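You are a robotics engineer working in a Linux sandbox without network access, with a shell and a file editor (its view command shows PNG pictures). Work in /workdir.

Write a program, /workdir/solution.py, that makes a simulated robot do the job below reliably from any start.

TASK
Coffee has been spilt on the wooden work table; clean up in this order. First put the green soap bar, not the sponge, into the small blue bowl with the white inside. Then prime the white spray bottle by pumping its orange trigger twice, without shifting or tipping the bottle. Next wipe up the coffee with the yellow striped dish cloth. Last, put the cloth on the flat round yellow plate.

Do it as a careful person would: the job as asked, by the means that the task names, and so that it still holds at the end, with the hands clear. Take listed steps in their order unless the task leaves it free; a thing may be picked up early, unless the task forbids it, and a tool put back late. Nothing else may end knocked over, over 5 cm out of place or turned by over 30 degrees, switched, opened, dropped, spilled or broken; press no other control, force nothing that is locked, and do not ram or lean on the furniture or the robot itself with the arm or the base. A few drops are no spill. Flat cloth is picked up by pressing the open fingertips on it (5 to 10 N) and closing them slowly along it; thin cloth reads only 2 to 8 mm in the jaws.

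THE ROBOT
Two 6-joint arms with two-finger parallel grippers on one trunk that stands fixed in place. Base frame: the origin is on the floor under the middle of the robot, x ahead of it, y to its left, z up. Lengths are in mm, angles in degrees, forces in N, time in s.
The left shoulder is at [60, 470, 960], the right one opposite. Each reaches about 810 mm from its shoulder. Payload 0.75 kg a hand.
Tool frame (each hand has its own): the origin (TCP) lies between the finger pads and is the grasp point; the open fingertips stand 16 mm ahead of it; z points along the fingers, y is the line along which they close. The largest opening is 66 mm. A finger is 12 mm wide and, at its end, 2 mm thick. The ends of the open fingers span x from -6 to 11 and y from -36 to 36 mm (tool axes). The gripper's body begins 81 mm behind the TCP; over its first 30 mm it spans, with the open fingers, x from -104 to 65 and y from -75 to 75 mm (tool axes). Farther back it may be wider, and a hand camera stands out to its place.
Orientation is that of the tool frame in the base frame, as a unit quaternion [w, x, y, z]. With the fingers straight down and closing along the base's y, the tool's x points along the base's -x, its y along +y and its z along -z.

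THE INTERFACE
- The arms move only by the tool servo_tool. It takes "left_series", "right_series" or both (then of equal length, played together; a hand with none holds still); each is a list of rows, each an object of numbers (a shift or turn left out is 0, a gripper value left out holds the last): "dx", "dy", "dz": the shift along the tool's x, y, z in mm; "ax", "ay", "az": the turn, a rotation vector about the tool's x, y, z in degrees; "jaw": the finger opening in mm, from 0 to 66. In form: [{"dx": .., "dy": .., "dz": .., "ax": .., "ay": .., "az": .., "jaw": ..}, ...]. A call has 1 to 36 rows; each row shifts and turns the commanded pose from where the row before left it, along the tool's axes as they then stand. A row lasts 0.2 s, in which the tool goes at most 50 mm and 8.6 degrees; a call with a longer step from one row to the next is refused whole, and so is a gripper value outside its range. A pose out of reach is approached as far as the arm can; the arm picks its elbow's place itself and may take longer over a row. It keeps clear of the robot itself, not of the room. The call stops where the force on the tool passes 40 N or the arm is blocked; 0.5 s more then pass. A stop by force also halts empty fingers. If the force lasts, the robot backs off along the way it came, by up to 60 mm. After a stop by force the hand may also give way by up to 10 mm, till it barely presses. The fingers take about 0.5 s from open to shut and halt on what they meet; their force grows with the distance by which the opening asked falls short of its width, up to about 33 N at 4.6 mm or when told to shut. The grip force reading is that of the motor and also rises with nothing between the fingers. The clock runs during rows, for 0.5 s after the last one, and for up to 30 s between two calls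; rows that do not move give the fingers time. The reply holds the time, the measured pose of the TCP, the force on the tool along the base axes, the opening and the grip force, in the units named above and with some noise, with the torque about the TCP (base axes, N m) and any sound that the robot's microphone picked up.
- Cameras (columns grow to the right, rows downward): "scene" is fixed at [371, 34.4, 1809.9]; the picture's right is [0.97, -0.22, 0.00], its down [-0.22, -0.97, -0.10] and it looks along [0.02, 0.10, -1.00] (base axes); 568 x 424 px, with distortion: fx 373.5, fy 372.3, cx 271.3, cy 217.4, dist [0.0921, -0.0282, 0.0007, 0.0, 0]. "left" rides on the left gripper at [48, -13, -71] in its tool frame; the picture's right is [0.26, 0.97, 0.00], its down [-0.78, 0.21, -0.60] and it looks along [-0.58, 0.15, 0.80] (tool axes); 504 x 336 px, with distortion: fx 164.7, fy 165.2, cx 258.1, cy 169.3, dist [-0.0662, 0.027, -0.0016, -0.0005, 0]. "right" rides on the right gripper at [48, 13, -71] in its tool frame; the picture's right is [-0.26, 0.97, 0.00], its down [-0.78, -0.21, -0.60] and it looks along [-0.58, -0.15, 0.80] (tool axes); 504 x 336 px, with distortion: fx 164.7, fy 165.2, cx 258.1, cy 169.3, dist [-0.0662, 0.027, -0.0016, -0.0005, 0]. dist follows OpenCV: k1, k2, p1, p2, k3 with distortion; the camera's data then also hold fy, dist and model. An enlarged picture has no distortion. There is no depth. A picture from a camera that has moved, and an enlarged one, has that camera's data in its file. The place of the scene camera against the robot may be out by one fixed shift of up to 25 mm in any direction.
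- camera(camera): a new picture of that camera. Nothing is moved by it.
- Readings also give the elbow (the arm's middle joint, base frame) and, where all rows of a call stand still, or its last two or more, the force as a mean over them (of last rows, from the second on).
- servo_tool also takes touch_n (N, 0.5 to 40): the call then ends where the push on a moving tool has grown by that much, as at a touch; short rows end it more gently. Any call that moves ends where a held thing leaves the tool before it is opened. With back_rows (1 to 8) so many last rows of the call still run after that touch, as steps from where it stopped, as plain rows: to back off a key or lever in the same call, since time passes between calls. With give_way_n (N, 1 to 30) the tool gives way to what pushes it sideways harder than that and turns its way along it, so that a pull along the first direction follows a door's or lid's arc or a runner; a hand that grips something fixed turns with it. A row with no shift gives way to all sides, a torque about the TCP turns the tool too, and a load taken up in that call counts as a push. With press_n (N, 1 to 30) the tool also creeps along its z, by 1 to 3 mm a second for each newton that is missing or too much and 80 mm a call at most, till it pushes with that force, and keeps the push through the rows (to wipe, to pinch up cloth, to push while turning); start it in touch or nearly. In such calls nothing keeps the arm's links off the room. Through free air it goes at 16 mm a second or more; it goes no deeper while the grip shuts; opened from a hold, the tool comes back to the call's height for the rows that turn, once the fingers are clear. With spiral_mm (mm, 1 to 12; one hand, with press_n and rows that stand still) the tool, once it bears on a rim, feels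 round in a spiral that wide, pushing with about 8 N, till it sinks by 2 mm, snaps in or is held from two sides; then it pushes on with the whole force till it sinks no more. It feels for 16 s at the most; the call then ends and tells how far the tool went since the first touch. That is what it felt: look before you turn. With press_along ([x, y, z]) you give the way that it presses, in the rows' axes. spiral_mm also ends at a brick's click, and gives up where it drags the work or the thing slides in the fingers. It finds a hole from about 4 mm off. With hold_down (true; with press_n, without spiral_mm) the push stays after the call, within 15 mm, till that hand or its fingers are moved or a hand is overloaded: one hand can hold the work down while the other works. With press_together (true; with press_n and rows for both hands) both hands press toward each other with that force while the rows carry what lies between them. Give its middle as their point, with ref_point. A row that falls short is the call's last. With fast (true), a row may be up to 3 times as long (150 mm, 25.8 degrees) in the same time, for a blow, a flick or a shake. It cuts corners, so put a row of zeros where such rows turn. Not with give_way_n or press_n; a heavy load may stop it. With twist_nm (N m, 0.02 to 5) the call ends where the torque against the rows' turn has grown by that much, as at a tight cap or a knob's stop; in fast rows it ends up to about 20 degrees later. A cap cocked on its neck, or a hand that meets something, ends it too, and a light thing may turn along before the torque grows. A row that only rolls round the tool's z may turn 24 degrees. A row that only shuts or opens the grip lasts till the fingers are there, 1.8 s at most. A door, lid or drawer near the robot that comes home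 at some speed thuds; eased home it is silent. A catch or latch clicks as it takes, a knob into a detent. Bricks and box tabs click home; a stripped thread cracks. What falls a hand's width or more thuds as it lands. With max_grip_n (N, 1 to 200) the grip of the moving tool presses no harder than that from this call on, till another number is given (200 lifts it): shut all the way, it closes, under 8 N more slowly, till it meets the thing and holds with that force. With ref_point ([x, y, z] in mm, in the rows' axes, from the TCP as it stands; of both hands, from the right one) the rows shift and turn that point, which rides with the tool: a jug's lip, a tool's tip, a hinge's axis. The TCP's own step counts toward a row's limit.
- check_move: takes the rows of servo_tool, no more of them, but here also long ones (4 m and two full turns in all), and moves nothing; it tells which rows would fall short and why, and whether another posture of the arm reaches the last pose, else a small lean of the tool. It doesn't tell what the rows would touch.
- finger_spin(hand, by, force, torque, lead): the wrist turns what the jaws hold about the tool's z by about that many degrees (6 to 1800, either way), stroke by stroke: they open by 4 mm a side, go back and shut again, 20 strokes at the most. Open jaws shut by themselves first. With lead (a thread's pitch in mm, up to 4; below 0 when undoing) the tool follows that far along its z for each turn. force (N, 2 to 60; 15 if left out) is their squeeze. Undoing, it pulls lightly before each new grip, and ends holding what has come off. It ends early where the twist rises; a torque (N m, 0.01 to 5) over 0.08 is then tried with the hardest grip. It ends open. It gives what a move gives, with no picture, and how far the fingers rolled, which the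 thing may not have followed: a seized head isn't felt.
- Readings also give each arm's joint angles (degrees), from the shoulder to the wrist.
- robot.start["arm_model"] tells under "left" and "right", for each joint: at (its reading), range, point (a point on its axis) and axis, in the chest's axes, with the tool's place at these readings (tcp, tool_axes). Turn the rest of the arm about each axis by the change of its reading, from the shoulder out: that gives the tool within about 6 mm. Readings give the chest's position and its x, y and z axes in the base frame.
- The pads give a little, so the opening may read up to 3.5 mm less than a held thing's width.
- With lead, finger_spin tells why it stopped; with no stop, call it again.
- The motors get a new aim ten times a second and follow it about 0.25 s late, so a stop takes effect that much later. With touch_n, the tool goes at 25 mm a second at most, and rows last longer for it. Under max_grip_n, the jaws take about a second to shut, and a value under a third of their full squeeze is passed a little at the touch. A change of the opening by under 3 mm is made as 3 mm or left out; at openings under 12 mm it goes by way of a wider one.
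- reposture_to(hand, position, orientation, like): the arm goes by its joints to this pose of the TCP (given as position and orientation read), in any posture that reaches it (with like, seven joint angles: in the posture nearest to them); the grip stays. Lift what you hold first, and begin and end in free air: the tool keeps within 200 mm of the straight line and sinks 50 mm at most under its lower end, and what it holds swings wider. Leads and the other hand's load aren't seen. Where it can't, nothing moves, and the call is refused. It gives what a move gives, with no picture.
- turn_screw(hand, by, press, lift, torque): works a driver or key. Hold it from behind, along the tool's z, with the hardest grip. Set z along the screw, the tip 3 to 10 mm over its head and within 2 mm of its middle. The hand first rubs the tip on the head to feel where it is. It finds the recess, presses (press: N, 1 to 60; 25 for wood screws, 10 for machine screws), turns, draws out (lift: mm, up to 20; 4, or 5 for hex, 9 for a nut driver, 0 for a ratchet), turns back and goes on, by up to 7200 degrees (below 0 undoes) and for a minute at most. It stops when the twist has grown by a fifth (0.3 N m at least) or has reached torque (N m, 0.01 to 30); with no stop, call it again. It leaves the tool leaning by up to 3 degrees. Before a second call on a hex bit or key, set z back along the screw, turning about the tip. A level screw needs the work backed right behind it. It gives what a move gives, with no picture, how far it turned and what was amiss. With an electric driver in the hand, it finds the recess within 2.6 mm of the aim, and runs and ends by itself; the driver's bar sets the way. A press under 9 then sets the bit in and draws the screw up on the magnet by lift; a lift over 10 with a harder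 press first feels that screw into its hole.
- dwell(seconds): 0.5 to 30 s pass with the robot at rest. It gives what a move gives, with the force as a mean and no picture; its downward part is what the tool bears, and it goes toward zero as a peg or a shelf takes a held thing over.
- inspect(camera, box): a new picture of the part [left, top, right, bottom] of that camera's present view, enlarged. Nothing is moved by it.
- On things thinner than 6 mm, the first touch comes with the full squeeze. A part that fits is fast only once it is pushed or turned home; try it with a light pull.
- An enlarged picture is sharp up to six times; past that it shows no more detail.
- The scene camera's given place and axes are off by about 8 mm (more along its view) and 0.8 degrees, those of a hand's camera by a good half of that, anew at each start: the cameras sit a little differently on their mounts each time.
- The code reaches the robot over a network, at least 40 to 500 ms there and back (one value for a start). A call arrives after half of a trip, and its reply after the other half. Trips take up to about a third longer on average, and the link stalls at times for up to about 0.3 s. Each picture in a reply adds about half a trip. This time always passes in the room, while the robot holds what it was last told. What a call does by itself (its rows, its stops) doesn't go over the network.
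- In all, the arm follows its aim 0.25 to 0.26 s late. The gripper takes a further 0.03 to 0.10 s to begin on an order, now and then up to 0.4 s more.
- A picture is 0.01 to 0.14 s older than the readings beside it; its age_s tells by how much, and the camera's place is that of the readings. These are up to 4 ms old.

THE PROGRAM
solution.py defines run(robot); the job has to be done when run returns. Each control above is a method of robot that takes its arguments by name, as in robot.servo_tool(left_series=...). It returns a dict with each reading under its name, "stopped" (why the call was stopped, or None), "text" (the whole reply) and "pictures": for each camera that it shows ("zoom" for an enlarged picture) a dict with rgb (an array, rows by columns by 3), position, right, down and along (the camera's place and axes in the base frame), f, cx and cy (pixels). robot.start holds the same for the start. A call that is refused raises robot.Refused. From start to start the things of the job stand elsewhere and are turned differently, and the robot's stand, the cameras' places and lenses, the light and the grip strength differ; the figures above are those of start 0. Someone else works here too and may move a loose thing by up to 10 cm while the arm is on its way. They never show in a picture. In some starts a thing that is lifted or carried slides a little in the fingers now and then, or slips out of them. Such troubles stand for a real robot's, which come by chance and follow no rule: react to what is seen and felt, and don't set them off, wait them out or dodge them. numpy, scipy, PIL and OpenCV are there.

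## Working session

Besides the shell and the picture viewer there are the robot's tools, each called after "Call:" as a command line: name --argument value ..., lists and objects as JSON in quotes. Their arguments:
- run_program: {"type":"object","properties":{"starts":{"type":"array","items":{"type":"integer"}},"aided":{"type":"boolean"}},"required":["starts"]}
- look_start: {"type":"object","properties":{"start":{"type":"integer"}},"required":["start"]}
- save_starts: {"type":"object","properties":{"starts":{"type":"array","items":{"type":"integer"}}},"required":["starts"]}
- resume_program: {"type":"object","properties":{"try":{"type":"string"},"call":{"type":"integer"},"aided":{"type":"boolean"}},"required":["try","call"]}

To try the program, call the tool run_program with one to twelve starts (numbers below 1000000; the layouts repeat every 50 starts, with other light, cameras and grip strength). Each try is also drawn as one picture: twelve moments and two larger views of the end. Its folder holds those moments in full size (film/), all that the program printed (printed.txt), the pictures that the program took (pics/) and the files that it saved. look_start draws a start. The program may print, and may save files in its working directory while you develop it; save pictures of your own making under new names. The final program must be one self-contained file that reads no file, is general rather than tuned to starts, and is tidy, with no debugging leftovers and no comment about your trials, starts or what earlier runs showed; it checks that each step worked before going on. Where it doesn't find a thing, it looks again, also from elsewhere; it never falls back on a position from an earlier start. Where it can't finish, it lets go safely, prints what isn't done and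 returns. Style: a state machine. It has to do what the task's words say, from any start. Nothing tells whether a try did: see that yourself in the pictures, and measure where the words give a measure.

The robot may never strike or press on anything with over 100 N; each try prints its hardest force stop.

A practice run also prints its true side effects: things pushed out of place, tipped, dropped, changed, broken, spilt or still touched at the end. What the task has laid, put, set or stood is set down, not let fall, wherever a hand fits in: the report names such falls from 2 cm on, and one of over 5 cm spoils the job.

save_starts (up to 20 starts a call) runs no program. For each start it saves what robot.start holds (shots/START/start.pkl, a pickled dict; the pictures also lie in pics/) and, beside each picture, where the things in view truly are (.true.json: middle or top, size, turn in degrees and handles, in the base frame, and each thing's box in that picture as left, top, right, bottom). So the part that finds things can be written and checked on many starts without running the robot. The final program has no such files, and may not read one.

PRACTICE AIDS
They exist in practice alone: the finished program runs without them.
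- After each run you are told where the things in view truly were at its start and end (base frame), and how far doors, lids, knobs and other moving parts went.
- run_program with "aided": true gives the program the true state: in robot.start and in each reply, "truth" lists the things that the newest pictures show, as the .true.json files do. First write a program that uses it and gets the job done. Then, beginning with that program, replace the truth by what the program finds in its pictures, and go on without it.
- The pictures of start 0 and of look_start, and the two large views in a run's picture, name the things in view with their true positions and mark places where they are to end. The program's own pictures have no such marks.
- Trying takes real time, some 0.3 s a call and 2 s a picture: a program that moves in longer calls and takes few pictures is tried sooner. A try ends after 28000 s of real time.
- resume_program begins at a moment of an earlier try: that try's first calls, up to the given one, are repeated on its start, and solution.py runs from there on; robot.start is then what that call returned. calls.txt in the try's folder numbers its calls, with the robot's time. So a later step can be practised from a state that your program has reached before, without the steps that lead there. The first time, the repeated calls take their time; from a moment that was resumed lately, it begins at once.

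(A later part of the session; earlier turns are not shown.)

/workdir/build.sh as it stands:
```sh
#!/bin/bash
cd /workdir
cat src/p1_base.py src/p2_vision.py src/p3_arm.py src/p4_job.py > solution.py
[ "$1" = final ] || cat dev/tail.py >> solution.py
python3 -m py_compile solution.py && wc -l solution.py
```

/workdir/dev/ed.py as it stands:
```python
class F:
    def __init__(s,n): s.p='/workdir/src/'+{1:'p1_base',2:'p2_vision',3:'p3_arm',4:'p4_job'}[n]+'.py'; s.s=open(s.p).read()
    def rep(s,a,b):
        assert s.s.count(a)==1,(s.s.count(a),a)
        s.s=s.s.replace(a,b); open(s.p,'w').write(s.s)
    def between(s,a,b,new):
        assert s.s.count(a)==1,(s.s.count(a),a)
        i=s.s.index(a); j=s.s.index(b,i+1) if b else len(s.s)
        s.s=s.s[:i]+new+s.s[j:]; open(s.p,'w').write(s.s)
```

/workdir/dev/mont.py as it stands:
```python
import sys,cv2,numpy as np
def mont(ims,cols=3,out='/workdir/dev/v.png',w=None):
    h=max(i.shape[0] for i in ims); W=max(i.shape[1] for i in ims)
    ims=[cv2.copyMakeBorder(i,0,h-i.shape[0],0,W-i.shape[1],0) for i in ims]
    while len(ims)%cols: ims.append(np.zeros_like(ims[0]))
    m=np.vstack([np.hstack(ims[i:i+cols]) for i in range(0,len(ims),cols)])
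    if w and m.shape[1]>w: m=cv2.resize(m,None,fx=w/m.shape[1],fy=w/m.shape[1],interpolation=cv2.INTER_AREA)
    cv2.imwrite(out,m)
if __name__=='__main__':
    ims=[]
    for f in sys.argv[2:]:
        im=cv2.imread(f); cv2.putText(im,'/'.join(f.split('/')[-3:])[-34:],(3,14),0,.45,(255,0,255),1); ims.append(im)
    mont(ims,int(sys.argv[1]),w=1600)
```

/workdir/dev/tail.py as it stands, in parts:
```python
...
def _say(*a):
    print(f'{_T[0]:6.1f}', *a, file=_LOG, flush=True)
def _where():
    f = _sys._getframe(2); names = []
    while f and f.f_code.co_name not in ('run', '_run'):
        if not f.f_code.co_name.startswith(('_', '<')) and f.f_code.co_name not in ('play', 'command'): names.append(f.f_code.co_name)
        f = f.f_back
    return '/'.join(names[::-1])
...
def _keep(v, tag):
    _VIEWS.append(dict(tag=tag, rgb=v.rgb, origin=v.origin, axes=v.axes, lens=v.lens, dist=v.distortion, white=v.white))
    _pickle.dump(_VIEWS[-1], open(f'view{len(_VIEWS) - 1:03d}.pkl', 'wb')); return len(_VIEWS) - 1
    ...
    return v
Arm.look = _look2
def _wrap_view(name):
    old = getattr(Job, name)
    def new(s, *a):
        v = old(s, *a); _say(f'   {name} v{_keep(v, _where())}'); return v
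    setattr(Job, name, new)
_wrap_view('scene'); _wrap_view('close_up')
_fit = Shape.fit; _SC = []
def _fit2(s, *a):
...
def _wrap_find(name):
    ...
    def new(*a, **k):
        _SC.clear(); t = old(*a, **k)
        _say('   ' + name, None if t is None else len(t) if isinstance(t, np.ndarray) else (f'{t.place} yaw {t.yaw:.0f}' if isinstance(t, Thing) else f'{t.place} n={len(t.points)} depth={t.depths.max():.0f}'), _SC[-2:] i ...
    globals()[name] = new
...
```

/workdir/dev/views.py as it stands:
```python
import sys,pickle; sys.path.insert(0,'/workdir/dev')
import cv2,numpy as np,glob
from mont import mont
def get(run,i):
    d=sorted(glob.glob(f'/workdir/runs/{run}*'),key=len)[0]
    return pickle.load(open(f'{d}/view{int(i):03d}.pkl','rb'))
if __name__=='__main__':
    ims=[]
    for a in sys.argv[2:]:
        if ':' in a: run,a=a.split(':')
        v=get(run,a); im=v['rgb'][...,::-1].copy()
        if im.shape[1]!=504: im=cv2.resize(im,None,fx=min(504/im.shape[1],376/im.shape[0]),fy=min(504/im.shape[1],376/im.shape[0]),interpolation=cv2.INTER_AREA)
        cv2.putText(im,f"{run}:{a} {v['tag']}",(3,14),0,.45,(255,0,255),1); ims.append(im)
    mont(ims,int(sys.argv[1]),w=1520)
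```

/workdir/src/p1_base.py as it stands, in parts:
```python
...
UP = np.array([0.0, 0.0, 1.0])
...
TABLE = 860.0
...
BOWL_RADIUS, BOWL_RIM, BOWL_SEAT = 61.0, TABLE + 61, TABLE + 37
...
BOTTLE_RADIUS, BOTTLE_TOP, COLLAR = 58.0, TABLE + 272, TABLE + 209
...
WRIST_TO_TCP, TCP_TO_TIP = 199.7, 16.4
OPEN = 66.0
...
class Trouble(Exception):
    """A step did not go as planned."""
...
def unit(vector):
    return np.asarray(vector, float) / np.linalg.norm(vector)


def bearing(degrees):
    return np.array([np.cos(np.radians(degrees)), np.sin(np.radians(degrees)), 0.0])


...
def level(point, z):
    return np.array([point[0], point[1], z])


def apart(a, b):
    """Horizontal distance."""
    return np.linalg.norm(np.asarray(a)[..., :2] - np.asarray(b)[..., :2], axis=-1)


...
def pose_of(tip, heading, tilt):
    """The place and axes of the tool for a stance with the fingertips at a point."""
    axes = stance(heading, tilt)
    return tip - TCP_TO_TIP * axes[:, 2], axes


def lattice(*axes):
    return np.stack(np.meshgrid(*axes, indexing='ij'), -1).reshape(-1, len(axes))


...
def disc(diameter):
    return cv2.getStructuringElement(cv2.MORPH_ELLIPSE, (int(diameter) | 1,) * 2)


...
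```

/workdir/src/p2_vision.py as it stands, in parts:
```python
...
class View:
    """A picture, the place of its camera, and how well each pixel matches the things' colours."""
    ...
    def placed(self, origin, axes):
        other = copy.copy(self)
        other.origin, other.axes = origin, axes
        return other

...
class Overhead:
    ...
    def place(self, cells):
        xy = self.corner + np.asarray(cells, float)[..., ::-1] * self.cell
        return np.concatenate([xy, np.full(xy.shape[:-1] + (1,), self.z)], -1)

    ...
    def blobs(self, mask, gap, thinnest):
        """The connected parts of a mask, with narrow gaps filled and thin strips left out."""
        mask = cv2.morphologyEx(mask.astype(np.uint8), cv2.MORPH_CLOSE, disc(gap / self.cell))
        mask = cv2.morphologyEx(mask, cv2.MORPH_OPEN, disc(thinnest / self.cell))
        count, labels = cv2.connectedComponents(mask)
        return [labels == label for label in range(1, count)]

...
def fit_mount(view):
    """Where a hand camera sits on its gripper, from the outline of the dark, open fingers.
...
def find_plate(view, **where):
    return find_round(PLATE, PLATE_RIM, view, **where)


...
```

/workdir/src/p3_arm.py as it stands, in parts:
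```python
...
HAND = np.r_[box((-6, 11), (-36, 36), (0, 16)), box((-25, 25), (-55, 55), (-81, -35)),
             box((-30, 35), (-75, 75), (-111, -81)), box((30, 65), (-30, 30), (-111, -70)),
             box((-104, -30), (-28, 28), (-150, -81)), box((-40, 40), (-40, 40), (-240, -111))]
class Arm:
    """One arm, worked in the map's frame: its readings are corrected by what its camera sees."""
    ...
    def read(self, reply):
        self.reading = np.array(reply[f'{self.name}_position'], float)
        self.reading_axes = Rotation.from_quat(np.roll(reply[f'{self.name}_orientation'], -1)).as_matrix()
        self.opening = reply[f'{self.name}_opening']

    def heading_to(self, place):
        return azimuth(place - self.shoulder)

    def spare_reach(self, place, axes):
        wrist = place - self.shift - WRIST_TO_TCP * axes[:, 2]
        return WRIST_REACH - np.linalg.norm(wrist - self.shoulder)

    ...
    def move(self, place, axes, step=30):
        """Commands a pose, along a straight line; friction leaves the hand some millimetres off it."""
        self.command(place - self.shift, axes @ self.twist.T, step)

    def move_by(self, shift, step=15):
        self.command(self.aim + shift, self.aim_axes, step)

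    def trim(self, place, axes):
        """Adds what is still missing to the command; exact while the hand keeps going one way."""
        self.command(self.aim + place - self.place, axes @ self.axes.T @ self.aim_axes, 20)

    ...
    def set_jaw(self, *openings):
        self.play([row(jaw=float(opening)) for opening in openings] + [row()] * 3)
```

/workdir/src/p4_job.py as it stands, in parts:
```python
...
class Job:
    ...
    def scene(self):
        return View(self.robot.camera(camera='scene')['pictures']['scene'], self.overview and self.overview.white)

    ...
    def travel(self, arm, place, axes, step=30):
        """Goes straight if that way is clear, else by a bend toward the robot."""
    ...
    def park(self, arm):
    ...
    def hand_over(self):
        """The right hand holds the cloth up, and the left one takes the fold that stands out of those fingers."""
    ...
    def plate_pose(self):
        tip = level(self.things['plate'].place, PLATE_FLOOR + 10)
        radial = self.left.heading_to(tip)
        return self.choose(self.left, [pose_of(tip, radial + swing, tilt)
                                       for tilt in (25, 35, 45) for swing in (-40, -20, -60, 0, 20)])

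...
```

```bash
cd /workdir && python3 - <<'EOF'
import sys; sys.path.insert(0,'/workdir/dev')
from ed import F
f=F(1)
f.rep("BOTTLE_RADIUS, BOTTLE_TOP, COLLAR = 58.0, TABLE + 272, TABLE + 209","BOTTLE_RADIUS, BOTTLE_TOP, COLLAR = 36.0, TABLE + 272, TABLE + 209")
f=F(2)
f.between('    def on_table','class Overhead','''    def rays(self, pixels):
        flat = cv2.undistortPoints(pixels.reshape(-1, 1, 2).astype(float), self.lens, self.distortion)[:, 0]
        rays = np.c_[flat, np.ones(len(flat))] @ self.axes.T
        return rays / np.linalg.norm(rays, axis=1, keepdims=True)

    def on_table(self, pixels):
        rays = self.rays(pixels)
        return self.origin + rays * ((TABLE - self.origin[2]) / rays[:, 2])[:, None]


''')
f.rep('''def cloth_has_moved''','''def find_peak(views, near):
    """The top of the hanging cloth, where the lines of sight to it from several views meet."""
    weights, targets = [0.05 * np.eye(3)], [0.05 * near]
    for view in views:
        mask = np.maximum(view.colours['yellow'], view.colours['soap']) > 0.5
        labels = cv2.connectedComponents(cv2.morphologyEx(mask.astype(np.uint8), cv2.MORPH_OPEN, disc(3)))[1]
        if not mask.any() or not labels.any():
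            return None
        rays, labels = view.rays(np.argwhere(labels)[:, ::-1]), labels[labels > 0]
        close = np.linalg.norm(np.cross(rays, near - view.origin), axis=1) < 50
        if close.sum() < 100:
            return None
        rays = rays[close & (labels == np.bincount(labels[close]).argmax())]
        sight = unit(rays[np.argsort(rays[:, 2])[-8:]].mean(0))
        weights.append(np.eye(3) - np.outer(sight, sight))
        targets.append(weights[-1] @ view.origin)
    peak = np.linalg.lstsq(np.vstack(weights), np.hstack(targets), rcond=None)[0]
    return peak if np.linalg.norm(peak - near) < 50 else None


def cloth_has_moved''')
f.rep("if not mask.any() or not labels.any():","if not labels.any():")
f=F(3)
f.between('    def look(self','        located = table','''    def view(self):
        view = View(self.robot.camera(camera=self.name)['pictures'][self.name])
        if self.mount_fit < 0.9 and self.opening > OPEN - 1.5:
            fitted, share = fit_mount(view.placed(*self.mount))
            if share > self.mount_fit:
                self.mount, self.mount_fit = (fitted.origin, fitted.axes), share
        return view.placed(self.place + self.axes @ self.mount[0], self.axes @ self.mount[1])

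    def look(self, table):
        """A view from the hand's camera; where the map shows its true place, the correction is renewed."""
        view = self.view()
''')
f=F(4)
f.between('''        points = place + HAND @ axes.T''','''    def choose''','''        points, gaps = place + HAND @ axes.T, []
        if 'bottle' in self.things:
            bottle = self.things['bottle']
            gaps += [gap(points, bottle.place + ahead * bearing(bottle.yaw), BOTTLE_RADIUS, BOTTLE_TOP)
                     for ahead in (-20, 3, 26)]
        if 'bowl' in self.things:
            gaps.append(gap(points, self.things['bowl'].place, BOWL_RADIUS, BOWL_RIM))
        return min(0, arm.spare_reach(place, axes), min(gaps, default=np.inf) - 10)

''')
f.rep("arm.move_by(-30 * axes[:, 2] + 90 * UP)","arm.move_by(-80 * axes[:, 2] + 25 * UP)")
f.rep("stance(arm.heading_to(above_bowl), tilt)) > 0]","stance(arm.heading_to(above_bowl), tilt)) > 20]")
f.between('    def hand_over','    def plate_pose','''    def hand_over(self):
        """The right hand holds the cloth up, and the left one takes the peak that stands out of those fingers."""
        giver, taker, axes = self.right, self.left, stance(-90, 65)
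        tip_to_peak, peak_to_grip = 10 * bearing(70) + 23 * UP, axes @ [11, 4, -13]

        def margin(tip):
            grip = tip + tip_to_peak + peak_to_grip
            return min(self.margin(giver, *pose_of(tip, 70, 45)),
                       *(self.margin(taker, grip - back * axes[:, 2], axes) for back in (0, 50, 100)))

        xs = self.things['spill'].place[0] - np.arange(55, 130, 8)
        self.travel(giver, *pose_of(max(lattice(xs, [-20, 0, -40], [TABLE + 185]), key=margin), 70, 45), 20)
        peak = expected = giver.place + TCP_TO_TIP * giver.axes[:, 2] + tip_to_peak
        self.travel(taker, peak + peak_to_grip - 105 * axes[:, 2], stance(-90, 45))
        views = [taker.look(self.table)]
        taker.move(peak + peak_to_grip - 75 * axes[:, 2], axes)
        for back in (45, 22, 9):
            views.append(taker.view())
            peak = find_peak(views, expected)
            if peak is None:
                raise Trouble('the top of the cloth is not to be seen')
            taker.trim(peak + peak_to_grip - back * axes[:, 2], axes)
        grip = peak + peak_to_grip
        for _ in range(4):
            taker.trim(grip, axes)
            taker.set_jaw(0)
            width = taker.opening
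            if 1 < width < 7:
                giver.set_jaw(OPEN)
                if giver.opening > OPEN - 10:
                    break
                giver.set_jaw(0)
            taker.set_jaw(OPEN)
            grip = grip + axes @ ([5, 0, 5] if width <= 1 else [0, 0, -8])
        else:
            raise Trouble('the cloth did not get into the left hand')
        self.holder, taker.rest, giver.rest = taker, self.plate_pose(), None
        taker.move_by(-60 * axes[:, 2])
        self.park(giver)
        if taker.opening < 1:
            raise Trouble('the cloth has slipped out')
        return self.put_cloth

''')
f.between('''        before = self.things['plate']''','''        place, axes = self.plate_pose()
        arm.move(place + 55''','''        arm.look(self.table)
        before = self.things['plate']
        plate = find_plate(self.scene(), near=before.place, half=120)
        if plate and apart(plate.place, before.place) > 15:
            self.things['plate'] = plate
            return self.put_cloth
''')
f.rep('''        place, axes = self.plate_pose()
        arm.move(place + 55''','''        arm.move(place + 55''')
f.rep("level(place, TABLE + 200)","level(place, TABLE + 215)")
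f=F(1)
f.rep('''def stance(''','''def gap(points, middle, radius, top):
    """How far the nearest of the points stays from an upright cylinder."""
    return np.maximum(apart(points, middle) - radius, points[:, 2] - top).min()


def stance(''')
f=F(2)
f.rep("def blobs(self, mask, gap, thinnest):","def blobs(self, mask, filled, thinnest):")
f.rep("disc(gap / self.cell)","disc(filled / self.cell)")
EOF
python3 - <<'EOF'
p='/workdir/dev/tail.py'; s=open(p).read()
s=s.replace("Arm.look = _look2\n","""Arm.look = _look2
_view = Arm.view
def _view2(s):
    v = _view(s)
    if _sys._getframe(1).f_code.co_name != 'look': _say(f'   view v{_keep(v, _where())}')
    return v
Arm.view = _view2
""")
s=s.replace("len(t) if isinstance(t, np.ndarray) else","(len(t) if t.ndim > 1 else f'{t} off {t - a[1]}') if isinstance(t, np.ndarray) else")
open(p,'w').write(s)
EOF
./build.sh; grep -n "hand_over\|carry" runs/021_start9/calls.txt | head -2; sed -n '121,124p' runs/021_start9/calls.txt | cut -c1-100
```

```text
1047 solution.py
121 203.7 s inspect
122 207.0 s servo_tool
123 210.5 s servo_tool
124 210.6 s camera
```

Call:
run_program --starts '[9,32,11,4,17,28]' --aided true

```text
start 9: the program ran to its end; ended at 223 s after 133 calls; force stops 0; side effects: none; picture: runs/022_start9/film.png
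truly, at the start (base frame, mm): olive oil soap bar middle [520.0, 270.0, 884.0], turned -90.0 degrees; grater bowl top [441.0, 77.0, 867.0], turned -104.0 degrees; spray bottle trigger middle [590.0, 31.0, 1085.0], turned to -0.0 degrees (shut 0.0, open 20.0); dish cloth middle [510.0, -217.0, 862.0], its own corners [[398.0, -167.0, 861.0], [399.0, -168.0, 863.0], [614.0, -163.0, 863.0], [616.0, -161.0, 861.0]], 54% lying open; side plate middle [520.0, 270.0, 869.0], turned -90.0 degrees; small blue bowl middle [441.0, 77.0, 891.0], turned -104.0 degrees; spray bottle middle [590.0, 67.0, 995.0], turned 90.0 degrees; almond middle [465.0, 483.0, 875.0], turned 95.0 degrees; almond middle [497.0, 466.0, 875.0], turned 64.0 degrees; almond middle [530.0, 467.0, 875.0], turned 74.0 degrees; almond middle [472.0, 512.0, 875.0], turned -21.0 degrees; almond dish middle [510.0, 500.0, 877.0], turned 90.0 degrees; almond middle [509.0, 509.0, 875.0], turned -54.0 degrees; tomato jar middle [485.0, -617.0, 902.0], turned -110.0 degrees
truly, at the end (base frame, mm): olive oil soap bar middle [444.0, 74.0, 909.0], turned -61.0 degrees; spray bottle trigger middle [595.0, 27.0, 1085.0], turned to -0.0 degrees (shut 0.0, open 20.0); dish cloth middle [514.0, 280.0, 886.0], its own corners [[482.0, 276.0, 869.0], [477.0, 256.0, 869.0], [471.0, 332.0, 878.0], [501.0, 321.0, 869.0]], 22% lying open; side plate middle [520.0, 270.0, 869.0], turned -90.0 degrees; small blue bowl middle [443.0, 74.0, 891.0], turned -100.0 degrees; almond middle [465.0, 483.0, 875.0], turned 95.0 degrees; almond middle [497.0, 466.0, 875.0], turned 64.0 degrees; almond middle [472.0, 512.0, 875.0], turned -21.0 degrees; almond middle [530.0, 467.0, 875.0], turned 74.0 degrees; almond dish middle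 [510.0, 500.0, 877.0], turned 90.0 degrees
truly, parts that move: spray bottle trigger turns from 0 (shut) to 20 (open) degrees: -0 at the start, -0 to 20 on the way, -0 at the end; work table right drawer slides from 0 (shut) to 340 (open) mm: 0 at the start, 0 to 0 on the way, 0 at the end; almond cracker lever turns from -75 (shut) to 3 (open) degrees: -75 at the start, -75 to -75 on the way, -75 at the end; citrus press ram slides from 0 (shut) to 75 (open) mm: -0 at the start, -0 to -0 on the way, -0 at the end; citrus press lever turns from 0 (shut) to 100 (open) degrees: -0 at the start, -0 to -0 on the way, -0 at the end
All done.

start 32: the program ran to its end; ended at 380 s after 204 calls; force stops 0; side effects: olive oil soap bar on the floor; grater bowl broken; olive oil soap bar was dropped, not set down; olive oil soap bar was let fall 89 cm into its place; picture: runs/022_start32/film.png
truly, at the start (base frame, mm): olive oil soap bar middle [570.0, 270.0, 884.0], turned -90.0 degrees; grater bowl top [479.0, 58.0, 867.0], turned -7.0 degrees; spray bottle trigger middle [640.0, 31.0, 1085.0], turned to -0.0 degrees (shut 0.0, open 20.0); dish cloth middle [560.0, -217.0, 862.0], its own corners [[448.0, -167.0, 861.0], [449.0, -168.0, 863.0], [664.0, -163.0, 863.0], [666.0, -162.0, 861.0]], 54% lying open; side plate middle [570.0, 270.0, 869.0], turned -90.0 degrees; green olive middle [524.0, 700.0, 876.0], turned 32.0 degrees; green olive middle [543.0, 673.0, 876.0], turned -25.0 degrees; green olive middle [551.0, 713.0, 876.0], turned 83.0 degrees; green olive middle [567.0, 736.0, 876.0], turned -61.0 degrees; green olive middle [564.0, 689.0, 876.0], turned -47.0 degrees; olive dish middle [560.0, 700.0, 875.0], turned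 90.0 degrees; green olive middle [590.0, 693.0, 876.0], turned 70.0 degrees; green olive middle [592.0, 720.0, 876.0], turned 102.0 degrees; bean beaker middle [540.0, 920.0, 903.0], turned 90.0 degrees; small blue bowl middle [479.0, 58.0, 891.0], turned -7.0 degrees; almond dish middle [560.0, 500.0, 877.0], turned 90.0 degrees
truly, at the end (base frame, mm): olive oil soap bar middle [280.0, 58.0, 16.0], turned -159.0 degrees; spray bottle trigger middle [646.0, 27.0, 1085.0], turned to -0.0 degrees (shut 0.0, open 20.0); dish cloth middle [560.0, -217.0, 862.0], its own corners [[448.0, -167.0, 861.0], [449.0, -168.0, 863.0], [664.0, -163.0, 863.0], [666.0, -162.0, 861.0]], 54% lying open; side plate middle [570.0, 270.0, 869.0], turned -90.0 degrees; almond middle [515.0, 483.0, 875.0], turned 95.0 degrees
truly, parts that move: spray bottle trigger turns from 0 (shut) to 20 (open) degrees: -0 at the start, -0 to 20 on the way, -0 at the end; almond cracker lever turns from -75 (shut) to 3 (open) degrees: -75 at the start, -75 to -75 on the way, -75 at the end; work table middle drawer slides from 0 (shut) to 340 (open) mm: 0 at the start, 0 to 0 on the way, 0 at the end; work table right drawer slides from 0 (shut) to 340 (open) mm: 0 at the start, 0 to 0 on the way, 0 at the end; citrus press ram slides from 0 (shut) to 75 (open) mm: -0 at the start, -0 to -0 on the way, -0 at the end; citrus press lever turns from 0 (shut) to 100 (open) degrees: -0 at the start, -0 to -0 on the way, -0 at the end
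take_soap: the soap is no longer there
take_soap: the soap is no longer there
take_soap: the soap is no longer there
survey: not to be seen: bowl
survey: not to be seen: bowl
survey: not to be seen: bowl
survey: not to be seen: bowl
survey: not to be seen: bowl
survey: not to be seen: bowl
survey: not to be seen: bowl
survey: not to be seen: bowl
Not done: wiping up the coffee; putting the cloth on the plate

start 11: the program ran to its end; ended at 216 s after 127 calls; force stops 0; side effects: none; picture: runs/022_start11/film.png
truly, at the start (base frame, mm): olive oil soap bar middle [470.0, 370.0, 884.0], turned -90.0 degrees; grater bowl top [416.0, 172.0, 867.0], turned -116.0 degrees; spray bottle trigger middle [540.0, 131.0, 1085.0], turned to -0.0 degrees (shut 0.0, open 20.0); dish cloth middle [460.0, -117.0, 862.0], its own corners [[348.0, -67.0, 861.0], [349.0, -68.0, 863.0], [564.0, -63.0, 863.0], [566.0, -61.0, 861.0]], 54% lying open; side plate middle [470.0, 370.0, 869.0], turned -90.0 degrees; small blue bowl middle [416.0, 172.0, 891.0], turned -116.0 degrees; spray bottle middle [540.0, 167.0, 995.0], turned 90.0 degrees; almond middle [447.0, 566.0, 875.0], turned 64.0 degrees; almond middle [415.0, 583.0, 875.0], turned 95.0 degrees; almond middle [480.0, 567.0, 875.0], turned 74.0 degrees; almond dish middle [460.0, 600.0, 877.0], turned 90.0 degrees; almond middle [422.0, 612.0, 875.0], turned -21.0 degrees; almond middle [459.0, 609.0, 875.0], turned -54.0 degrees; almond middle [492.0, 616.0, 875.0], turned 12.0 degrees; almond middle [440.0, 643.0, 875.0], turned -145.0 degrees; almond middle [479.0, 643.0, 875.0], turned -180.0 degrees
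truly, at the end (base frame, mm): olive oil soap bar middle [422.0, 167.0, 911.0], turned -53.0 degrees; spray bottle trigger middle [542.0, 127.0, 1085.0], turned to -0.0 degrees (shut 0.0, open 20.0); dish cloth middle [470.0, 377.0, 884.0], its own corners [[469.0, 350.0, 869.0], [494.0, 308.0, 873.0], [415.0, 411.0, 876.0], [427.0, 408.0, 871.0]], 23% lying open; side plate middle [470.0, 370.0, 869.0], turned -90.0 degrees; small blue bowl middle [421.0, 169.0, 891.0], turned -117.0 degrees; tomato jar middle [436.0, -389.0, 902.0], turned -87.0 degrees; spray bottle middle [540.0, 164.0, 995.0], turned 93.0 degrees
truly, parts that move: spray bottle trigger turns from 0 (shut) to 20 (open) degrees: -0 at the start, -0 to 20 on the way, -0 at the end; almond cracker lever turns from -75 (shut) to 3 (open) degrees: -75 at the start, -75 to -75 on the way, -75 at the end; work table right drawer slides from 0 (shut) to 340 (open) mm: 0 at the start, 0 to 0 on the way, 0 at the end; citrus press ram slides from 0 (shut) to 75 (open) mm: -0 at the start, -0 to -0 on the way, -0 at the end; citrus press lever turns from 0 (shut) to 100 (open) degrees: -0 at the start, -0 to -0 on the way, -0 at the end; clock pendulum turns from -14 (shut) to 14 (open) degrees: 0 at the start, 0 to 0 on the way, 0 at the end
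All done.

start 4: the program ran to its end; ended at 251 s after 136 calls; force stops 0; side effects: none; picture: runs/022_start4/film.png
truly, at the start (base frame, mm): olive oil soap bar middle [570.0, 320.0, 884.0], turned -90.0 degrees; grater bowl top [478.0, 98.0, 867.0], turned 179.0 degrees; spray bottle trigger middle [640.0, 81.0, 1085.0], turned to -0.0 degrees (shut 0.0, open 20.0); dish cloth middle [560.0, -167.0, 862.0], its own corners [[448.0, -117.0, 861.0], [449.0, -118.0, 863.0], [664.0, -113.0, 863.0], [666.0, -111.0, 861.0]], 54% lying open; side plate middle [570.0, 320.0, 869.0], turned -90.0 degrees; green olive middle [523.0, 750.0, 876.0], turned 32.0 degrees; small blue bowl middle [478.0, 98.0, 891.0], turned 179.0 degrees; green olive middle [543.0, 723.0, 876.0], turned -25.0 degrees; green olive middle [551.0, 763.0, 876.0], turned 83.0 degrees; green olive middle [564.0, 739.0, 876.0], turned -47.0 degrees; olive dish middle [560.0, 750.0, 875.0], turned 90.0 degrees; green olive middle [567.0, 786.0, 876.0], turned -61.0 degrees; almond middle [540.0, 593.0, 875.0], turned -145.0 degrees; green olive middle [590.0, 743.0, 876.0], turned 70.0 degrees; green olive middle [592.0, 770.0, 876.0], turned 102.0 degrees; bean beaker middle [540.0, 970.0, 903.0], turned 90.0 degrees
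truly, at the end (base frame, mm): olive oil soap bar middle [481.0, 95.0, 915.0], turned -55.0 degrees; grater bowl top [481.0, 95.0, 867.0], turned 180.0 degrees; spray bottle trigger middle [647.0, 78.0, 1085.0], turned to -0.0 degrees (shut 0.0, open 20.0); dish cloth middle [578.0, 309.0, 882.0], its own corners [[555.0, 283.0, 869.0], [569.0, 263.0, 871.0], [552.0, 355.0, 871.0], [544.0, 359.0, 869.0]], 17% lying open; side plate middle [570.0, 320.0, 869.0], turned -90.0 degrees; small blue bowl middle [481.0, 95.0, 891.0], turned 180.0 degrees
truly, parts that move: spray bottle trigger turns from 0 (shut) to 20 (open) degrees: -0 at the start, -0 to 20 on the way, -0 at the end; almond cracker lever turns from -75 (shut) to 3 (open) degrees: -75 at the start, -75 to -75 on the way, -75 at the end; work table middle drawer slides from 0 (shut) to 340 (open) mm: 0 at the start, 0 to 0 on the way, 0 at the end; work table right drawer slides from 0 (shut) to 340 (open) mm: 0 at the start, 0 to 0 on the way, 0 at the end; citrus press ram slides from 0 (shut) to 75 (open) mm: -0 at the start, -0 to -0 on the way, -0 at the end; citrus press lever turns from 0 (shut) to 100 (open) degrees: -0 at the start, -0 to -0 on the way, -0 at the end
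All done.

start 17: the program ran to its end; ended at 275 s after 151 calls; force stops 0; side effects: none; picture: runs/022_start17/film.png
truly, at the start (base frame, mm): olive oil soap bar middle [520.0, 320.0, 884.0], turned -90.0 degrees; grater bowl top [431.0, 127.0, 867.0], turned -169.0 degrees; spray bottle trigger middle [590.0, 81.0, 1085.0], turned to -0.0 degrees (shut 0.0, open 20.0); dish cloth middle [510.0, -167.0, 862.0], its own corners [[398.0, -117.0, 861.0], [399.0, -118.0, 863.0], [614.0, -113.0, 863.0], [616.0, -111.0, 861.0]], 54% lying open; side plate middle [520.0, 320.0, 869.0], turned -90.0 degrees; green olive middle [474.0, 750.0, 876.0], turned 32.0 degrees; green olive middle [493.0, 723.0, 876.0], turned -25.0 degrees; green olive middle [501.0, 763.0, 876.0], turned 83.0 degrees; green olive middle [514.0, 739.0, 876.0], turned -47.0 degrees; olive dish middle [510.0, 750.0, 875.0], turned 90.0 degrees; green olive middle [517.0, 786.0, 876.0], turned -61.0 degrees; green olive middle [540.0, 743.0, 876.0], turned 70.0 degrees; small blue bowl middle [431.0, 127.0, 891.0], turned -169.0 degrees; green olive middle [542.0, 770.0, 876.0], turned 102.0 degrees; almond middle [490.0, 593.0, 875.0], turned -145.0 degrees; almond middle [472.0, 562.0, 875.0], turned -21.0 degrees
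truly, at the end (base frame, mm): olive oil soap bar middle [431.0, 125.0, 911.0], turned -53.0 degrees; grater bowl top [430.0, 125.0, 867.0], turned -166.0 degrees; spray bottle trigger middle [595.0, 78.0, 1085.0], turned to -0.0 degrees (shut 0.0, open 20.0); dish cloth middle [519.0, 310.0, 880.0], its own corners [[481.0, 294.0, 869.0], [480.0, 252.0, 876.0], [466.0, 352.0, 874.0], [475.0, 356.0, 871.0]], 28% lying open; side plate middle [520.0, 320.0, 869.0], turned -90.0 degrees; small blue bowl middle [430.0, 125.0, 891.0], turned -166.0 degrees; tomato jar middle [486.0, -439.0, 902.0], turned -87.0 degrees
truly, parts that move: spray bottle trigger turns from 0 (shut) to 20 (open) degrees: -0 at the start, -0 to 20 on the way, -0 at the end; almond cracker lever turns from -75 (shut) to 3 (open) degrees: -75 at the start, -75 to -75 on the way, -75 at the end; work table right drawer slides from 0 (shut) to 340 (open) mm: 0 at the start, 0 to 0 on the way, 0 at the end; citrus press ram slides from 0 (shut) to 75 (open) mm: -0 at the start, -0 to -0 on the way, -0 at the end; citrus press lever turns from 0 (shut) to 100 (open) degrees: -0 at the start, -0 to -0 on the way, -0 at the end
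prime: the head of the bottle is not where it was
All done.

start 28: the program ran to its end; ended at 403 s after 180 calls; force stops 0; side effects: none; picture: runs/022_start28/film.png
truly, at the start (base frame, mm): olive oil soap bar middle [470.0, 270.0, 884.0], turned -90.0 degrees; grater bowl top [387.0, 56.0, 867.0], turned 172.0 degrees; spray bottle trigger middle [540.0, 31.0, 1085.0], turned to -0.0 degrees (shut 0.0, open 20.0); dish cloth middle [460.0, -217.0, 862.0], its own corners [[348.0, -167.0, 861.0], [349.0, -168.0, 863.0], [564.0, -163.0, 863.0], [566.0, -161.0, 861.0]], 54% lying open; side plate middle [470.0, 270.0, 869.0], turned -90.0 degrees; small blue bowl middle [387.0, 56.0, 891.0], turned 172.0 degrees; spray bottle middle [540.0, 67.0, 995.0], turned 90.0 degrees; almond middle [447.0, 466.0, 875.0], turned 64.0 degrees; almond middle [415.0, 483.0, 875.0], turned 95.0 degrees; almond middle [480.0, 467.0, 875.0], turned 74.0 degrees; almond middle [422.0, 512.0, 875.0], turned -21.0 degrees; work table right drawer middle [540.0, 45.0, 731.0], slid to 0.0 (shut 0.0, open 340.0); almond dish middle [460.0, 500.0, 877.0], turned 90.0 degrees; almond middle [459.0, 509.0, 875.0], turned -54.0 degrees; almond cracker lever middle [740.0, 242.0, 1104.0], turned to -75.0 degrees (shut -75.0, open 3.0); almond middle [492.0, 516.0, 875.0], turned 12.0 degrees
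truly, at the end (base frame, mm): olive oil soap bar middle [389.0, 54.0, 914.0], turned -66.0 degrees; spray bottle trigger middle [540.0, 31.0, 1085.0], turned to -0.0 degrees (shut 0.0, open 20.0); dish cloth middle [460.0, -217.0, 862.0], its own corners [[348.0, -167.0, 861.0], [349.0, -168.0, 863.0], [564.0, -163.0, 863.0], [566.0, -161.0, 861.0]], 54% lying open; side plate middle [470.0, 270.0, 869.0], turned -90.0 degrees; small blue bowl middle [388.0, 54.0, 891.0], turned 173.0 degrees; almond middle [415.0, 483.0, 875.0], turned 95.0 degrees; almond middle [447.0, 466.0, 875.0], turned 64.0 degrees; spray bottle middle [540.0, 67.0, 995.0], turned 90.0 degrees; almond middle [422.0, 512.0, 875.0], turned -21.0 degrees; almond middle [480.0, 467.0, 875.0], turned 74.0 degrees; almond dish middle [460.0, 500.0, 877.0], turned 90.0 degrees; almond middle [459.0, 509.0, 875.0], turned -54.0 degrees; almond middle [440.0, 543.0, 875.0], turned -145.0 degrees; almond middle [492.0, 516.0, 875.0], turned 12.0 degrees
truly, parts that move: spray bottle trigger turns from 0 (shut) to 20 (open) degrees: -0 at the start, -0 to -0 on the way, -0 at the end; work table right drawer slides from 0 (shut) to 340 (open) mm: 0 at the start, 0 to 0 on the way, 0 at the end; almond cracker lever turns from -75 (shut) to 3 (open) degrees: -75 at the start, -75 to -75 on the way, -75 at the end; citrus press ram slides from 0 (shut) to 75 (open) mm: -0 at the start, -0 to -0 on the way, -0 at the end; work table middle drawer slides from 0 (shut) to 340 (open) mm: 0 at the start, 0 to 0 on the way, 0 at the end
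survey: not to be seen: bowl
survey: not to be seen: bowl
survey: not to be seen: bowl
survey: not to be seen: bowl
survey: not to be seen: bowl
survey: not to be seen: bowl
survey: not to be seen: bowl
survey: not to be seen: bowl
survey: not to be seen: bowl
survey: not to be seen: bowl
survey: not to be seen: bowl
Not done: putting the soap into the bowl; pumping the trigger twice; wiping up the coffee; putting the cloth on the plate
```

```bash
cd /workdir && cut -c1-250 runs/022_start32/log.txt | sed -n '/put_soap/,/not to be/p' | grep -v "bottle \[\|prime/trim\|touch_down" | sed 's/dish cloth=[^ ]* [^ ]* [^ ]* //; s/side plate=[^ ]* [^ ]* [^ ]* //; s/mount=.*//' | cut -c1-170 | head -75
```

```text
  98.6 #59 l put_soap/move P=[566.1 254.9 973.4] e=[ -0.1   2.9 -12.8] F=[-16.   4.  -9.] q=[ 14  40  48  21  92 -69] j=54.3 
 101.9 #60 l put_soap/travel/move P=[478.7  50.9 972.4] e=[ -0.3   3.9 -10.8] F=[-14.  13.  -5.] q=[ 42  34  58   8  69 -17] j=54.3 
 101.9       truth l soap bar=[475.0, 66.0, 965.0]/-61.0/2  blue bowl=[479.0, 58.0, 891.0]/-7.0/0 ray bottle=[640.0, 67.0, 995.0]/90.0/0
 101.9    look v21  shift=[ -1.3 -15.7   5.3] twist=[-0.3 -1.4  4. ] P=[477.4  49.6 978.8] level=-0.5 
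 101.9    find_bowl [479.  46. 921.] yaw 0 [0.42]
 101.9    find_soap [467.6  61.6 983.6] yaw 116 [0.42]
 104.7 #62 l put_soap/lay_down/trim P=[488.5  34.9 965.8] e=[-0.6  4.8 -9.2] F=[-18.  18.  -5.] q=[ 42  38  53   7  69 -16] j=54.3 
 105.8 #63 l put_soap/lay_down/trim P=[491.1  32.3 957.2] e=[ 1.7  3.1 -4.2] F=[ 3. -2.  4.] q=[ 42  39  54   7  67 -16] j=54.3 
 106.8 #64 l put_soap/lay_down/trim P=[490.2  32.2 945.2] e=[ 3.1  1.3 -1.2] F=[ 7. -7.  8.] q=[ 42  39  56   7  64 -16] j=54.3 
 114.9 #71 l put_soap/lay_down/set_jaw P=[488.1  33.9 925.5] e=[ 1.   3.  -2.9] F=[ 2. -1.  5.] q=[ 42  40  59   8  62 -17] j=66.0 
 117.1 #72 l put_soap/lay_down/move_by P=[472.8  55.2 996.7] e=[  0.5  -1.8 -30.9] F=[-1. -1. -9.] q=[ 42  34  55   7  74 -16] j=66.0 
 120.4 #73 l survey/park/travel/move P=[ 170.5  230.7 1013.5] e=[ 0.5 -4.3 -6.5] F=[  7. -11.   2.] q=[ 64 -18 119  -1  82   3] j=66.0 
 120.4       truth l soap bar=[483.0, 53.0, 906.0]/-53.0/42  blue bowl=[479.0, 58.0, 891.0]/-7.0/0
 120.4    scene v22
 120.4    find_plate [570. 258. 879.] yaw 0 [0.8]
 120.4    find_bowl [478.  47. 921.] yaw 0 [0.56]
 120.4    find_cloth [ 557.  -227.6  868. ] n=5612 depth=52 []
 120.4    find_soap [484.7  35.1 900. ] yaw 128 [0.6]
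 125.6 #75 l prime/roll_over/travel/move P=[ 449.    36.2 1095.1] e=[-1.6 -1.4 -7.9] F=[-7. 16. -0.] q=[ 66  28  83 -97  71  25] j=66.0 
 129.0 #76 l prime/move P=[ 485.2   38.5 1060.4] e=[-0.4 -0.3 -2.6] F=[-3.  0.  4.] q=[  62   33   83 -103   68  -58] j=66.0 
 129.0       truth l soap bar=[483.0, 53.0, 906.0]/-53.0/42  blue bowl=[479.0, 58.0, 891.0]/-7.0/0 ray bottle=[640.0, 67.0, 995.0]/90.0/0
 129.0    look v23  shift=[ -6.  -20.1  -0.9] twist=[-1.6 -0.2  3.4] P=[ 480.5   34.1 1054.2] level=0.5 
 129.0    fit [ 649.    55.5 1066. ] 272.0 0.6
 132.1 #78 l prime/move P=[ 552.6   38.2 1054.4] e=[-2.   1.  -5.6] F=[-12.  16.   0.] q=[  55   40   70 -102   61  -65] j=66.0 
 134.4       truth l soap bar=[483.0, 53.0, 906.0]/-53.0/42 ray bottle=[640.0, 67.0, 995.0]/90.0/0  blue bowl=[479.0, 58.0, 891.0]/-7.0/0
 134.4    look v24  shift=[ -3.4 -17.8   0.6] twist=[-1.8 -0.7  3.2] P=[ 601.4   41.  1062.6] level=0.3 
 134.4    fit [ 643.8   58.5 1065.8] 272.0 0.68
 136.4       truth l soap bar=[483.0, 53.0, 906.0]/-53.0/42 ray bottle=[640.0, 67.0, 995.0]/90.0/0  blue bowl=[479.0, 58.0, 891.0]/-7.0/0
 136.4    look v25  shift=[ -4.6 -19.1   0.8] twist=[-1.5 -0.4  3.4] P=[ 608.2   39.4 1059.3] level=-0.3 
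 136.4    fit [ 641.2   57.5 1066.8] 272.0 0.72
 145.1 #89 l prime/pump P=[ 637.4   48.8 1059.3] e=[-0.2 -3.  -7.4] F=[ 1. -2.  4.] q=[ 48  52  46 -96  54 -77] j=48.2  heard=click
 147.3 #90 l prime/pump P=[ 637.8   42.6 1058.4] e=[-0.6 -0.3 -9.1] F=[-13.  13.   1.] q=[ 48  52  46 -97  52 -76] j=66.0 
 149.5 #91 l prime/pump P=[ 637.9   49.4 1057.7] e=[ 0.2 -2.4 -9. ] F=[-5.  6.  2.] q=[ 48  52  46 -96  54 -77] j=47.1  heard=click
 152.0 #92 l prime/pump P=[ 638.3   42.7 1057.2] e=[ -0.2  -0.2 -10.3] F=[-5.  3.  2.] q=[ 48  52  46 -97  52 -76] j=66.0 
 153.0 #93 l prime/back_out/trim P=[ 640.7   44.6 1044.9] e=[  2.2   1.7 -13.6] F=[-9. 10. -1.] q=[ 47  52  46 -91  51 -80] j=66.0 
 154.1 #94 l prime/back_out/trim P=[ 639.7   44.9 1036.7] e=[  3.6   3.9 -18.1] F=[-9. 12. -3.] q=[ 47  52  44 -84  51 -86] j=66.0 
 155.2 #95 l prime/back_out/trim P=[ 638.5   47.8 1030.2] e=[  4.1   0.  -24.1] F=[ 20. -21.   1.] q=[ 47  51  46 -83  50 -86] j=66.0 
 156.3 #96 l prime/back_out/trim P=[ 627.7   56.3 1032.1] e=[  6.    1.1 -28.2] F=[ 22. -20.  -0.] q=[ 47  47  53 -84  50 -84] j=66.0 
 158.4 #97 l prime/back_out/move_by P=[ 580.5   50.5 1038.9] e=[  3.7  -2.8 -31.4] F=[ 17. -20.  -1.] q=[ 51  40  65 -86  54 -78] j=66.0  heard=crash, thud
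 160.1 #98 l prime/back_out/move_by P=[ 490.4   44.2 1074.4] e=[  3.6  -5.4 -25.9] F=[ 12. -18.  -2.] q=[ 60  28  78 -86  62 -75] j=66.0 
 163.5 #99 l survey/park/roll_over/travel/move P=[ 462.2   40.5 1088.2] e=[  1.2  -2.7 -11.8] F=[ 6. -8.  3.] q=[ 64  27  84 -98  68  24] j=66.0 
 167.2 #100 l survey/park/travel/move P=[ 170.   230.  1013.1] e=[-0.  -5.  -6.9] F=[  6. -13.   2.] q=[ 62 -19 119   0  82   1] j=66.0 
 167.2       truth l soap bar=[280.0, 58.0, 16.0]/-159.0/180 side plate=[570.0, 270.0, 869.0]/-90.0/0
 167.2    scene v26
 167.2    find_plate [570. 258. 879.] yaw 0 [0.79]
 167.2    find_bowl None [0.15]
 167.2    find_cloth [ 556.8 -227.8  868. ] n=5592 depth=52 []
 167.2    find_soap None []
 167.2       truth l soap bar=[280.0, 58.0, 16.0]/-159.0/180 side plate=[570.0, 270.0, 869.0]/-90.0/0
 167.2    scene v27
 167.2    find_bowl None [0.15]
 167.2    find_soap None []
 171.9 #103 l survey/other_views/travel/move P=[ 303.4  398.4 1088.4] e=[-6.6 -1.6 -1.6] F=[-9.  0. -7.] q=[ 12 -26 111   0  86   7] j=66.0 
 171.9       truth l soap bar=[280.0, 58.0, 16.0]/-159.0/180 side plate=[570.0, 270.0, 869.0]/-90.0/0
 171.9    look v28  shift=[  3.9 -11.7   4.5] twist=[-0.9 -0.9  3.6] P=[ 311.9  405.8 1092.1] level=0.4 
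 176.3 #105 l survey/other_views/park/travel/move P=[ 169.   237.5 1014.8] e=[-1.   2.5 -5.2] F=[-4. 10. -4.] q=[ 65 -20 120   0  82   4] j=66.0 
 176.3    find_bowl None [0.18]
 176.3    find_soap None []
 178.7 #106 l survey/other_views/travel/move P=[ 307.9  169.4 1083.9] e=[-2.1 -0.6 -6.1] F=[-8. 10. -8.] q=[52 -2 89 -3 84 23] j=66.0 
 178.7       truth l soap bar=[280.0, 58.0, 16.0]/-159.0/180 ray bottle=[643.0, 63.0, 995.0]/95.0/0
 178.7    look v29  shift=[  2.1 -13.8   0.4] twist=[ 0.2 -2.   3.8] P=[ 306.1  167.3 1079.8] level=0.2 
 182.7 #108 l survey/other_views/park/travel/move P=[ 171.8  230.7 1010.4] e=[ 1.8 -4.3 -9.6] F=[  6. -13.   3.] q=[ 65 -17 118  -1  83   5] j=66.0 
 182.7    find_bowl None [0.17]
 182.7    find_soap [ 587.  -165.4  900. ] yaw 98 [0.27]
 185.3 #109 r survey/other_views/travel/move P=[ 306.8 -119.8 1093.6] e=[-3.2  0.2  3.6] F=[-10. -12. -11.] q=[56  7 75 -3 88 20] j=66.0 
 185.3       truth l soap bar=[280.0, 58.0, 16.0]/-159.0/180 ray bottle=[643.0, 63.0, 995.0]/95.0/0
 185.3    look v30  shift=[  0.6 -16.2   0.3] twist=[-1.4  1.9  0. ] P=[ 307.4 -136.  1093.9] level=1.7 
 189.8 #111 r survey/other_views/park/travel/move P=[ 170.4 -234.1 1018.3] e=[ 0.4  0.9 -1.7] F=[ 6. 12.  5.] q=[ 68 -16 115  -2  80   3] j=66.0 
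 189.8    find_bowl None [0.16]
 191.6 #112 l recover/set_jaw P=[ 170.9  231.6 1010. ] e=[  0.9  -3.4 -10. ] F=[ 5. -7.  0.] q=[ 65 -17 118  -1  83   5] j=66.0 
 193.0 #113 r recover/set_jaw P=[ 170.  -234.4 1017.9] e=[-0.   0.6 -2.1] F=[ 5. 10.  3.] q=[ 68 -16 115  -2  80   3] j=66.0 
 193.0       truth l soap bar=[280.0, 58.0, 16.0]/-159.0/180 side plate=[570.0, 270.0, 869.0]/-90.0/0
 193.0    scene v31
 193.0    find_plate [570. 258. 879.] yaw 0 [0.8]
 193.0    find_bowl None [0.15]
```

```bash
cd /workdir && grep -B2 "find_soap None" runs/022_start32/log.txt | grep look | cut -c1-200 | head -3; grep "find_bowl" runs/022_start28/log.txt | head -6; grep -B1 " fit " runs/022_start17/log.txt | cut -c1-200; grep -n "scene v" runs/022_start28/log.txt | head -4; python3 dev/views.py 3 022_start32:2 3 022_start28:6 7 022_start17:8 9
```

```text
  23.8    look v5  shift=[  0.2 -14.   -0.5] twist=[-1.3  0.1  4.1] P=[567.9 264.1 925.4] level=0.1 mount=[ 49.8 -13.3 -74.8] 0.93 white=[255. 255. 255.]
  45.5    look v10  shift=[ -0.1 -14.   -0.3] twist=[-1.3  0.1  4.1] P=[568.3 264.3 925.5] level=-0.1 mount=[ 49.8 -13.3 -74.8] 0.93 white=[255. 255. 254.]
  67.4    look v15  shift=[ -0.  -14.6  -0.6] twist=[-1.3  0.2  4. ] P=[570.1 262.9 925.8] level=0.4 mount=[ 49.8 -13.3 -74.8] 0.93 white=[255. 255. 255.]
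   9.8    find_bowl [381.  64. 921.] yaw 0 [0.47]
  40.8    find_bowl [380.  65. 921.] yaw 0 [0.28]
  66.8    find_bowl None [0.23]
  66.8    find_bowl None [0.23]
  77.6    find_bowl None [0.26]
  85.1    find_bowl None [0.25]
  69.9    look v8 NOFIX shift=[13.5 16.1  7.3] twist=[ 4.9 -3.7 -4.6] P=[ 448.8  117.6 1060.9] level=-0.7 mount=[ 49.8  -9.8 -70.5] 0.93 white=[229. 234. 236.]
  69.9    fit [ 589.5  119.  1095.2] 271.0 0.48
--
  75.2    look v9  shift=[ 22.8  38.3 -15.5] twist=[ 3.  -5.1 -4.1] P=[ 548.6  125.3 1068.1] level=-0.4 mount=[ 49.8  -9.8 -70.5] 0.93 white=[232. 236. 232.]
  75.2    fit [ 583.2  125.  1087. ] 271.0 0.11
--
 105.4    look v11  shift=[ 17.2  35.4 -20.8] twist=[ 4.2 -4.  -2.7] P=[ 444.5  113.7 1055.2] level=-2.0 mount=[ 49.8  -9.8 -70.5] 0.93 white=[239. 245. 246.]
 105.4    fit [ 613.5  134.  1067.8] 271.0 0.56
--
 111.1    look v12  shift=[ 25.2  37.9 -15.2] twist=[ 3.1 -5.8 -4.2] P=[ 572.3  119.9 1066. ] level=1.7 mount=[ 49.8  -9.8 -70.5] 0.93 white=[233. 238. 240.]
 111.1    fit [ 609.8  134.5 1066.8] 271.0 0.65
--
 113.7    look v13  shift=[ 24.1  40.3 -16.2] twist=[ 3.  -5.3 -4.5] P=[ 574.7  120.1 1059.4] level=0.5 mount=[ 49.8  -9.8 -70.5] 0.93 white=[232. 237. 238.]
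 113.7    fit [ 608.2  136.  1066. ] 271.0 0.68
6:   9.8    scene v0
8:   9.8    scene v1
58:  66.8    scene v7
65:  66.8    scene v8
```

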